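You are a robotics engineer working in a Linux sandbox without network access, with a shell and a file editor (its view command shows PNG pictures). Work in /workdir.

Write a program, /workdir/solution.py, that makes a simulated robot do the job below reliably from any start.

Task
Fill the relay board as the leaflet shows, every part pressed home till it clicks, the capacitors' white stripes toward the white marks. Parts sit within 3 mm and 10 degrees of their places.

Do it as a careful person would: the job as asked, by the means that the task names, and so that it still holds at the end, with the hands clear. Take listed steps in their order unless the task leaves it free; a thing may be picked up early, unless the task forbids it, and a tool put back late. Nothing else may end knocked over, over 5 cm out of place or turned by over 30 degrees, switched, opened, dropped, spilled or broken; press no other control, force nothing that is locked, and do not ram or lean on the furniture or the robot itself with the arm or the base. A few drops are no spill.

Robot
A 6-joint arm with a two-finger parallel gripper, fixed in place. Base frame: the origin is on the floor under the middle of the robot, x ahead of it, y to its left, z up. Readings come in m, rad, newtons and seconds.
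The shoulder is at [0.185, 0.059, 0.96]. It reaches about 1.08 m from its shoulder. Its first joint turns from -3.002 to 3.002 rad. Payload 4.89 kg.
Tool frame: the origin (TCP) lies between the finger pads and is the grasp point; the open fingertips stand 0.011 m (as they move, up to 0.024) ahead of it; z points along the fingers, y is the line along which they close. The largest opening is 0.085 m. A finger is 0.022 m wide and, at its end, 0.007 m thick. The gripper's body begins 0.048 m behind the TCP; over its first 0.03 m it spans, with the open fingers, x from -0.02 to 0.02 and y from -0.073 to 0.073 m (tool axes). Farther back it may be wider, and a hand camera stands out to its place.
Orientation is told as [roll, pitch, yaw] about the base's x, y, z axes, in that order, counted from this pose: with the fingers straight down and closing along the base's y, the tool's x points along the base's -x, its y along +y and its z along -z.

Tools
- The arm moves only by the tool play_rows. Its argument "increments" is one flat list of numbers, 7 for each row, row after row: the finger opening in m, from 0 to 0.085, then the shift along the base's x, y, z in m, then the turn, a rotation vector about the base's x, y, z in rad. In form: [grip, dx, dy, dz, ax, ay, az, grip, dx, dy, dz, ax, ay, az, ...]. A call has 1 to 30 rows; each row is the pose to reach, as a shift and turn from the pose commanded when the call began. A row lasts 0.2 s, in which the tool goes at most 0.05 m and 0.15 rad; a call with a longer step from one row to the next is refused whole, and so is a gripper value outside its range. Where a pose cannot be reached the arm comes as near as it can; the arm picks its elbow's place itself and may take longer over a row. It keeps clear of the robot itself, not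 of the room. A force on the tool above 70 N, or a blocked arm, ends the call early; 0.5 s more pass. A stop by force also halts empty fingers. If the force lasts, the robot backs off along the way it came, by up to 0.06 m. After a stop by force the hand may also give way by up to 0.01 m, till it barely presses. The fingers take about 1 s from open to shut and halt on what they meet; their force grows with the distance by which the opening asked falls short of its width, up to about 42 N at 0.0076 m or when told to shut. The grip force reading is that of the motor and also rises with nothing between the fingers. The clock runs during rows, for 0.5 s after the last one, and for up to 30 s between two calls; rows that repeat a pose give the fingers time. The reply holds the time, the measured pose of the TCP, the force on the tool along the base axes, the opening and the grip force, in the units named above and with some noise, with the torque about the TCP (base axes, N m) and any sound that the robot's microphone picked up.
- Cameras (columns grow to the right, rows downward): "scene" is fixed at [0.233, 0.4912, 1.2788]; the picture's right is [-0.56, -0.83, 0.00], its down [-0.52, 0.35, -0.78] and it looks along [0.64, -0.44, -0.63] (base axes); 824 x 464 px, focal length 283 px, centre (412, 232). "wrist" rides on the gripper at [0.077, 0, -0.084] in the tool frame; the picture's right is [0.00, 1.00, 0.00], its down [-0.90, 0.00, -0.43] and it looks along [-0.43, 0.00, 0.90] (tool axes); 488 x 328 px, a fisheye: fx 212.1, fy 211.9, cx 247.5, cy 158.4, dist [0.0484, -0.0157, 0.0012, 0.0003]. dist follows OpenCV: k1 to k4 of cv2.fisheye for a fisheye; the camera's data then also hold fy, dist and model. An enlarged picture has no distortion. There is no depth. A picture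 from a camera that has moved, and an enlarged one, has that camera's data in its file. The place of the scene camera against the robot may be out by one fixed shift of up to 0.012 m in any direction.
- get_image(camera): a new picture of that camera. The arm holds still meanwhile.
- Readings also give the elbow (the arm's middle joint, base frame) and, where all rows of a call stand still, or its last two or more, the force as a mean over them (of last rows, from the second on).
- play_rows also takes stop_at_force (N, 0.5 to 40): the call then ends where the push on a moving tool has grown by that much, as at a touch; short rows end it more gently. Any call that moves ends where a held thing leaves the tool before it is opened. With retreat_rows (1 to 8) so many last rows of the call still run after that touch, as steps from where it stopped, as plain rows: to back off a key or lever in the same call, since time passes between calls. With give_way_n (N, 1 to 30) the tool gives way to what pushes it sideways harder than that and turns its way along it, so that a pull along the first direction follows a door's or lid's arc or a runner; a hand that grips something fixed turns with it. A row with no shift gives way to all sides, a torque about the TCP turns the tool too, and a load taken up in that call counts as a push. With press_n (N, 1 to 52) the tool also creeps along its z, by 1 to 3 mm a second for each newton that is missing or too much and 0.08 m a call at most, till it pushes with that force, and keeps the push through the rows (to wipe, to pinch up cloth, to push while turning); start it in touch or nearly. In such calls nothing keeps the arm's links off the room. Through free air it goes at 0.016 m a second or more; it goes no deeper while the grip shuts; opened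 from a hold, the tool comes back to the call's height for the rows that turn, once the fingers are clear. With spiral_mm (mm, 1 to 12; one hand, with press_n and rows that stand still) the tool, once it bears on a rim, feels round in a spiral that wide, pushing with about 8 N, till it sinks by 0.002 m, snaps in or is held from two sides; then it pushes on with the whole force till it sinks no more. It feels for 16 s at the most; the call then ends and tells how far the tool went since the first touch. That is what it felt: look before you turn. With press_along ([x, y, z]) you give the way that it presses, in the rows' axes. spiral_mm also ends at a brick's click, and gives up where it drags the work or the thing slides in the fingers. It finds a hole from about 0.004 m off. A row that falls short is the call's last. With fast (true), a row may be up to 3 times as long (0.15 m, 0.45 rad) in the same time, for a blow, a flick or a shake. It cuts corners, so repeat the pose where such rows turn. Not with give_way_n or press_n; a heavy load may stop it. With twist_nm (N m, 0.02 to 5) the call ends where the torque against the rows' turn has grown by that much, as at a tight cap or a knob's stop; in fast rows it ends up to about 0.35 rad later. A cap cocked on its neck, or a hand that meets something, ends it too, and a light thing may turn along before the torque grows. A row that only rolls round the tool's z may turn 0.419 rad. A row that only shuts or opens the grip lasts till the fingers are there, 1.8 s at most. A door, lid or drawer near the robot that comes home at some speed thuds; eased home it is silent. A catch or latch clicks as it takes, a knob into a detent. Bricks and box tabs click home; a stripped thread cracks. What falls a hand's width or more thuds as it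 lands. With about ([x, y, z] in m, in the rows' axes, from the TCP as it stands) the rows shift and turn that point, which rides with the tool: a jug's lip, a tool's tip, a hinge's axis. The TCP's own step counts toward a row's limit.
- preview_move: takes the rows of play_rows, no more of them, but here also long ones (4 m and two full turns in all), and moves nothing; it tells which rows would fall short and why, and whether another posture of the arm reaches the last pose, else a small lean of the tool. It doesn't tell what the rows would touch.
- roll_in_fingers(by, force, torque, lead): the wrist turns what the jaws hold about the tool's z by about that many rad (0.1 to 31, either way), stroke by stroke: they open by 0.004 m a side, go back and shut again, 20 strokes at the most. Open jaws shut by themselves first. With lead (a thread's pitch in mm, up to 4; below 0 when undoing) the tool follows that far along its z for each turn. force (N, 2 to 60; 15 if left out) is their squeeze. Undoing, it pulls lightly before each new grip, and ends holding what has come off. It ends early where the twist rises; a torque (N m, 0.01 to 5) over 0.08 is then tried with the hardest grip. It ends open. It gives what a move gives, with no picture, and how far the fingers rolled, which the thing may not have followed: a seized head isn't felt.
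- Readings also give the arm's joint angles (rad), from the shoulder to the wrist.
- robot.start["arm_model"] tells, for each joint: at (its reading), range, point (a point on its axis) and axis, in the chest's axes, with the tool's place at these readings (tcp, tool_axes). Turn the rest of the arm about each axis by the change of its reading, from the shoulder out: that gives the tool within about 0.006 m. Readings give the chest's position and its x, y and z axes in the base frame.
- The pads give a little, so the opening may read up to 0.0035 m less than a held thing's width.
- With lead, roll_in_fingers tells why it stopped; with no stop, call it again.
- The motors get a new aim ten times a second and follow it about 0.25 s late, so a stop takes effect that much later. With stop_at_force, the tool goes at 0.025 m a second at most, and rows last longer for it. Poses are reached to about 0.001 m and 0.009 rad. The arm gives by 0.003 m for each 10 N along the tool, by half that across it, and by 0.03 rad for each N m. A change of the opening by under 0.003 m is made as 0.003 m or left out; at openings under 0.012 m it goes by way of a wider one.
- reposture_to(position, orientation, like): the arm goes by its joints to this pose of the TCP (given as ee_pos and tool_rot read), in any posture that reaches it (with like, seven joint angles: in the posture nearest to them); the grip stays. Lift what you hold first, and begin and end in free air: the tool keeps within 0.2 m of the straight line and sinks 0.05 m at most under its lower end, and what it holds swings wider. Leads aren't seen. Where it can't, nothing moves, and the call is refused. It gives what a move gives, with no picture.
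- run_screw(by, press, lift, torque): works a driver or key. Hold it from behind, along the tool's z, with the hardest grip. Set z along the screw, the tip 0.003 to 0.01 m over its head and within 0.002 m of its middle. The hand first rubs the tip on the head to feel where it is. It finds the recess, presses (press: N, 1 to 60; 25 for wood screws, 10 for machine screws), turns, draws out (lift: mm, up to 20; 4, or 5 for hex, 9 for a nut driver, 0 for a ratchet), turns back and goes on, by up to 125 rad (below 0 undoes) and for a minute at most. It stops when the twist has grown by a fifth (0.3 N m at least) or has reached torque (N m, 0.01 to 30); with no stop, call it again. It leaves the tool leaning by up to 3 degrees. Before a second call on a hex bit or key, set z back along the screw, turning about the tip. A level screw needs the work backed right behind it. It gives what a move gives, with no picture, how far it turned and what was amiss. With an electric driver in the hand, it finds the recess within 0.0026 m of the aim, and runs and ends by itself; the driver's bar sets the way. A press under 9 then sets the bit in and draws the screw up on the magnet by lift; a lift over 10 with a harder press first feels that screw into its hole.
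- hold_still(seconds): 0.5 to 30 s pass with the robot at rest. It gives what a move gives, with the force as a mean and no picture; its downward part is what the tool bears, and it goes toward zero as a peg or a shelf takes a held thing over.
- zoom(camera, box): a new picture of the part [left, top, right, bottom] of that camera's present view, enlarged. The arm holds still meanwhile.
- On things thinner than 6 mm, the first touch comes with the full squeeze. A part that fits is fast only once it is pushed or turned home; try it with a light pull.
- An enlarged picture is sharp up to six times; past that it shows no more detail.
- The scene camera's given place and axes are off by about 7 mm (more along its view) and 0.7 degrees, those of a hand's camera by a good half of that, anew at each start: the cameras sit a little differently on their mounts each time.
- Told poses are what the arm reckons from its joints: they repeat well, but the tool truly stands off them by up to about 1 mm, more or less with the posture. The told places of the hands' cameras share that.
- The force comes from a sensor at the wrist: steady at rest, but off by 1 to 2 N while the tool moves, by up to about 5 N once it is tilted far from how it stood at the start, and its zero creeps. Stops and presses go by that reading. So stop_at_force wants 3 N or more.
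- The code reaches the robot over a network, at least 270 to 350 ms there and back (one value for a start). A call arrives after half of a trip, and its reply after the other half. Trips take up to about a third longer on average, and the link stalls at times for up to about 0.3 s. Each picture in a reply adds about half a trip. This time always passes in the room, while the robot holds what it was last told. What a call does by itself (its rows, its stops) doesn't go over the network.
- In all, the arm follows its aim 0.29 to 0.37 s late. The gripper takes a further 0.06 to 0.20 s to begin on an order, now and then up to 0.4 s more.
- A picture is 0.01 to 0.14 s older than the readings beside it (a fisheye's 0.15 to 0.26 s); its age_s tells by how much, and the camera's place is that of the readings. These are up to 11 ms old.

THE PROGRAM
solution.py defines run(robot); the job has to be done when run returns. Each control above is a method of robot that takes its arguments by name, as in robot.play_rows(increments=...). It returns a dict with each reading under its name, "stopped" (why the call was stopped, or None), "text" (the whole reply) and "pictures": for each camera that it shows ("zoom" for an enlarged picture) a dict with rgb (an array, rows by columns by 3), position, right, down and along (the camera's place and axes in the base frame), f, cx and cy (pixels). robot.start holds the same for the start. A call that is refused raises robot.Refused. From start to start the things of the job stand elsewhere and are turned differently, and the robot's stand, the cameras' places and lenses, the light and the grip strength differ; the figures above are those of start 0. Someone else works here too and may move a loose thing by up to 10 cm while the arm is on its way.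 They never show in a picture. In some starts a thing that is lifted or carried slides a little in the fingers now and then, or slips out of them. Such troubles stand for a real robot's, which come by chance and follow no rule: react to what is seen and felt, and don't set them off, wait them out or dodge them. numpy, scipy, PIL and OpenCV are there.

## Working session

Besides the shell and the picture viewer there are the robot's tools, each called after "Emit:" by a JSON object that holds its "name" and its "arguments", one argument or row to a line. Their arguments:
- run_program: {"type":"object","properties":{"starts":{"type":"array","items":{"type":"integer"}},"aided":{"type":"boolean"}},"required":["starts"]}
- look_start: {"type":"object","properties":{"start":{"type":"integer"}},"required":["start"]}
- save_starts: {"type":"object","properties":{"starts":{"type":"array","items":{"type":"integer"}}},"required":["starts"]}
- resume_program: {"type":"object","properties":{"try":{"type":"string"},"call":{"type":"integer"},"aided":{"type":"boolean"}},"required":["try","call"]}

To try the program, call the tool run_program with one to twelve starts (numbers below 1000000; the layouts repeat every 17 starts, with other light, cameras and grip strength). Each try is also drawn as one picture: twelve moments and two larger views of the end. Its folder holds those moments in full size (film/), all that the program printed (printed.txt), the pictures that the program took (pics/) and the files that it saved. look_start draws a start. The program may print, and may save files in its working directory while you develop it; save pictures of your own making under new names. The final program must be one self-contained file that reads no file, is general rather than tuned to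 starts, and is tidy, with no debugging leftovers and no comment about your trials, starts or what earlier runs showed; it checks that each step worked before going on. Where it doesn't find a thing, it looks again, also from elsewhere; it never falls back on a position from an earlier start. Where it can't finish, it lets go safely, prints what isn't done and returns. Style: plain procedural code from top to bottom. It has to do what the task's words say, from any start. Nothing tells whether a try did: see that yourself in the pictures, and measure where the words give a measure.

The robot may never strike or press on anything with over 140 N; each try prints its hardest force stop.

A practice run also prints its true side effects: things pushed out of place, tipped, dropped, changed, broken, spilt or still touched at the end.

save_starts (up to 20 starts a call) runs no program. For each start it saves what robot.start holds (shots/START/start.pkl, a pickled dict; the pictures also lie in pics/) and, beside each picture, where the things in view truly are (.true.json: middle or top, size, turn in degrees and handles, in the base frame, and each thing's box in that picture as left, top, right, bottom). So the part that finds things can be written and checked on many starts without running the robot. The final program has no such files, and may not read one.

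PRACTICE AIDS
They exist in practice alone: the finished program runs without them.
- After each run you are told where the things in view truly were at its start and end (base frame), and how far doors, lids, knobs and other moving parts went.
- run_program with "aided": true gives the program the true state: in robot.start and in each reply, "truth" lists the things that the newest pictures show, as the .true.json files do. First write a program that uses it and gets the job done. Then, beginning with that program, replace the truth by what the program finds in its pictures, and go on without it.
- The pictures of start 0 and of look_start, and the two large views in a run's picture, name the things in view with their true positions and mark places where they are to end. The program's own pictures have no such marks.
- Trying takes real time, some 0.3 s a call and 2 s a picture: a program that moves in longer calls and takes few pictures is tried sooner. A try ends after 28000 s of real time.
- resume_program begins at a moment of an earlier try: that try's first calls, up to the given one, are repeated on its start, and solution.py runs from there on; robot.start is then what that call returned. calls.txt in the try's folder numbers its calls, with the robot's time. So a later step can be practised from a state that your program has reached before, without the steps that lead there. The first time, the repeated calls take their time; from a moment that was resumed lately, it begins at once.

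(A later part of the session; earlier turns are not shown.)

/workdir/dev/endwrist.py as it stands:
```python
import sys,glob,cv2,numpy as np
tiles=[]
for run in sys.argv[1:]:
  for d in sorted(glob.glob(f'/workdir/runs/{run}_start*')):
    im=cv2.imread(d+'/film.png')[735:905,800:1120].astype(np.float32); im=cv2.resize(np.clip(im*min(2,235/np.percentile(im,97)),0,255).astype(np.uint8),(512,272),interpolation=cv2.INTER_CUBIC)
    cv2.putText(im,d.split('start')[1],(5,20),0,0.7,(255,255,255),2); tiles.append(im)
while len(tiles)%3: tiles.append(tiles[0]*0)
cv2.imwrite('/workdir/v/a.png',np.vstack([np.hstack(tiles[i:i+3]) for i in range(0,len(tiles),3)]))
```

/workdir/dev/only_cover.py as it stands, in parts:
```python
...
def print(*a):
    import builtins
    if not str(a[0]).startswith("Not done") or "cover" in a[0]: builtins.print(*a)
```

```bash
cd /workdir && cmp solution.py runs/039_start7004/solution.py && echo same && ls runs | tail -15 && python3 dev/endwrist.py 040; ls -la v/a.png
```

```text
same
038_start7000
038_start7001
038_start7002
038_start7003
039_start7004
039_start7005
039_start7008
039_start7009
039_start7010
039_start7011
039_start7016
039_start7020
040_start7006
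040_start7007
040_start7014
-rw-r--r-- 1 agent agent 762218 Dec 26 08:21 v/a.png
```

View /workdir/v/a.png

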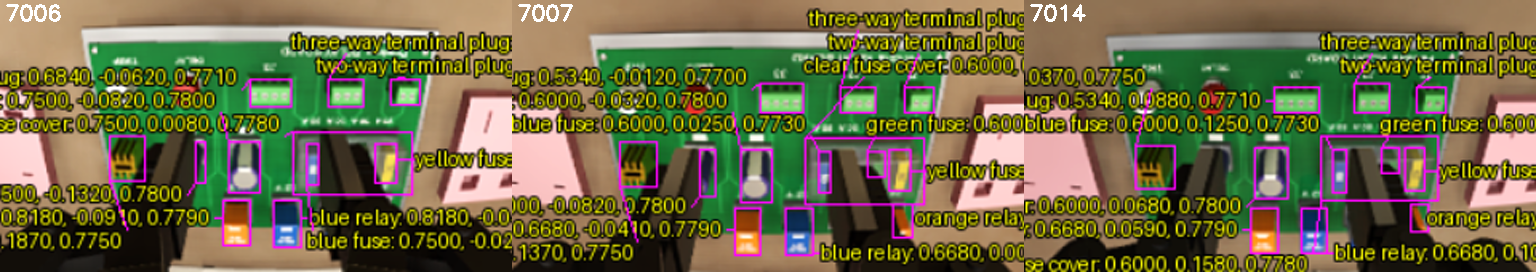

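```bash
cd /workdir && for d in runs/039_* runs/040_*; do echo "== $d"; cat $d/printed.txt | tail -5; done; cat dev/endwrist.py; ls runs/040_start7006
```

```text
== runs/039_start7004
Not done: the red knob isn't in its socket (there is no room for a grip).
== runs/039_start7005
== runs/039_start7008
== runs/039_start7009
== runs/039_start7010
== runs/039_start7011
== runs/039_start7016
== runs/039_start7020
== runs/040_start7006
== runs/040_start7007
== runs/040_start7014
import sys,glob,cv2,numpy as np
tiles=[]
for run in sys.argv[1:]:
  for d in sorted(glob.glob(f'/workdir/runs/{run}_start*')):
    im=cv2.imread(d+'/film.png')[735:905,800:1120].astype(np.float32); im=cv2.resize(np.clip(im*min(2,235/np.percentile(im,97)),0,255).astype(np.uint8),(512,272),interpolation=cv2.INTER_CUBIC)
    cv2.putText(im,d.split('start')[1],(5,20),0,0.7,(255,255,255),2); tiles.append(im)
while len(tiles)%3: tiles.append(tiles[0]*0)
cv2.imwrite('/workdir/v/a.png',np.vstack([np.hstack(tiles[i:i+3]) for i in range(0,len(tiles),3)]))
calls.txt
film
film.png
pics
printed.txt
solution.py
```

```bash
cd /workdir && ls runs/040_start7006/film; ls runs/040_start7006/pics | tail -8; tail -5 runs/040_start7006/calls.txt | cut -c1-200; python3 - <<'E'
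import glob,cv2,numpy as np
for d in sorted(glob.glob('/workdir/runs/040_start*'))[:1]:
    for f in sorted(glob.glob(d+'/film/*.png'))[-3:]:
        print(f,cv2.imread(f).shape)
E
```

```text
00_0s.png
01_38s.png
02_123s.png
03_182s.png
04_267s.png
05_423s.png
06_592s.png
07_924s.png
08_1097s.png
09_1283s.png
10_1584s.png
11_1791s.png
667_zoom.json
667_zoom.png
668_zoom.json
668_zoom.png
673_zoom.json
673_zoom.png
674_zoom.json
674_zoom.png
617 1781.1 s play_rows
618 1783.0 s play_rows
619 1785.1 s play_rows
620 1787.2 s play_rows
621 1790.9 s play_rows
/workdir/runs/040_start7006/film/09_1283s.png (400, 640, 3)
/workdir/runs/040_start7006/film/10_1584s.png (400, 640, 3)
/workdir/runs/040_start7006/film/11_1791s.png (400, 640, 3)
```

```bash
cd /workdir && python3 - <<'E'
import glob,cv2,numpy as np
t=[]
for d in sorted(glob.glob('/workdir/runs/040_start*')):
    f=sorted(glob.glob(d+'/film/*.png'))[-1]
    im=cv2.imread(f); cv2.putText(im,d.split('start')[1],(5,20),0,0.7,(255,255,255),2); t.append(im)
cv2.imwrite('v/b.png',np.hstack(t))
E
```

```text
(no output)
```

View /workdir/v/b.png

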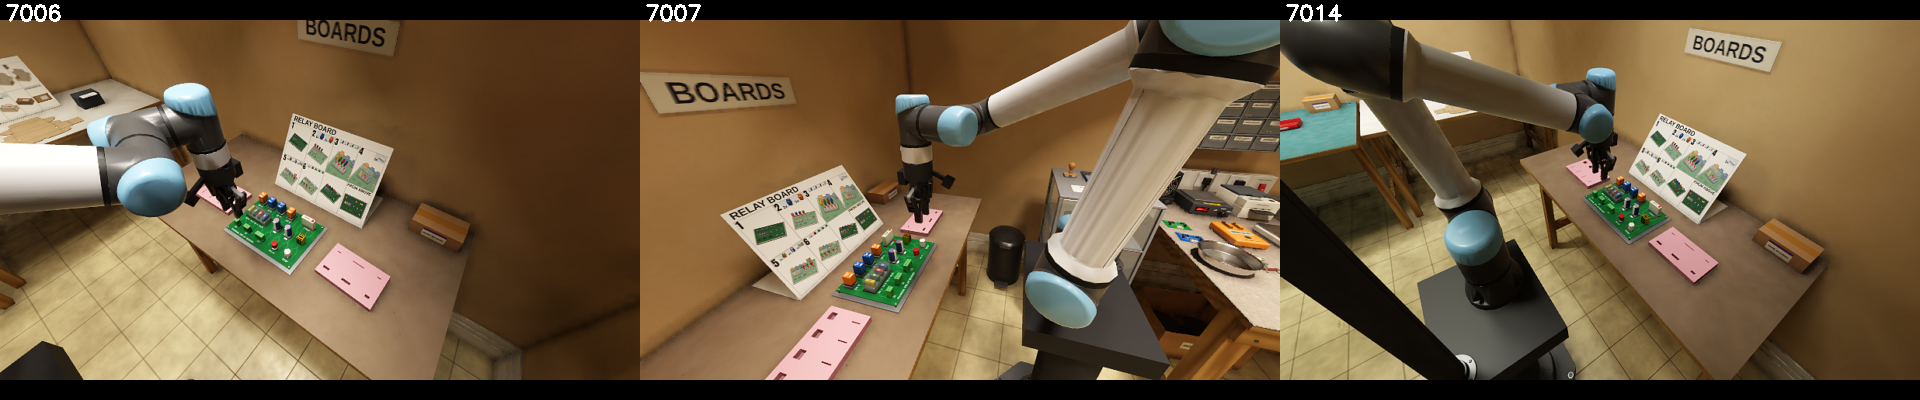

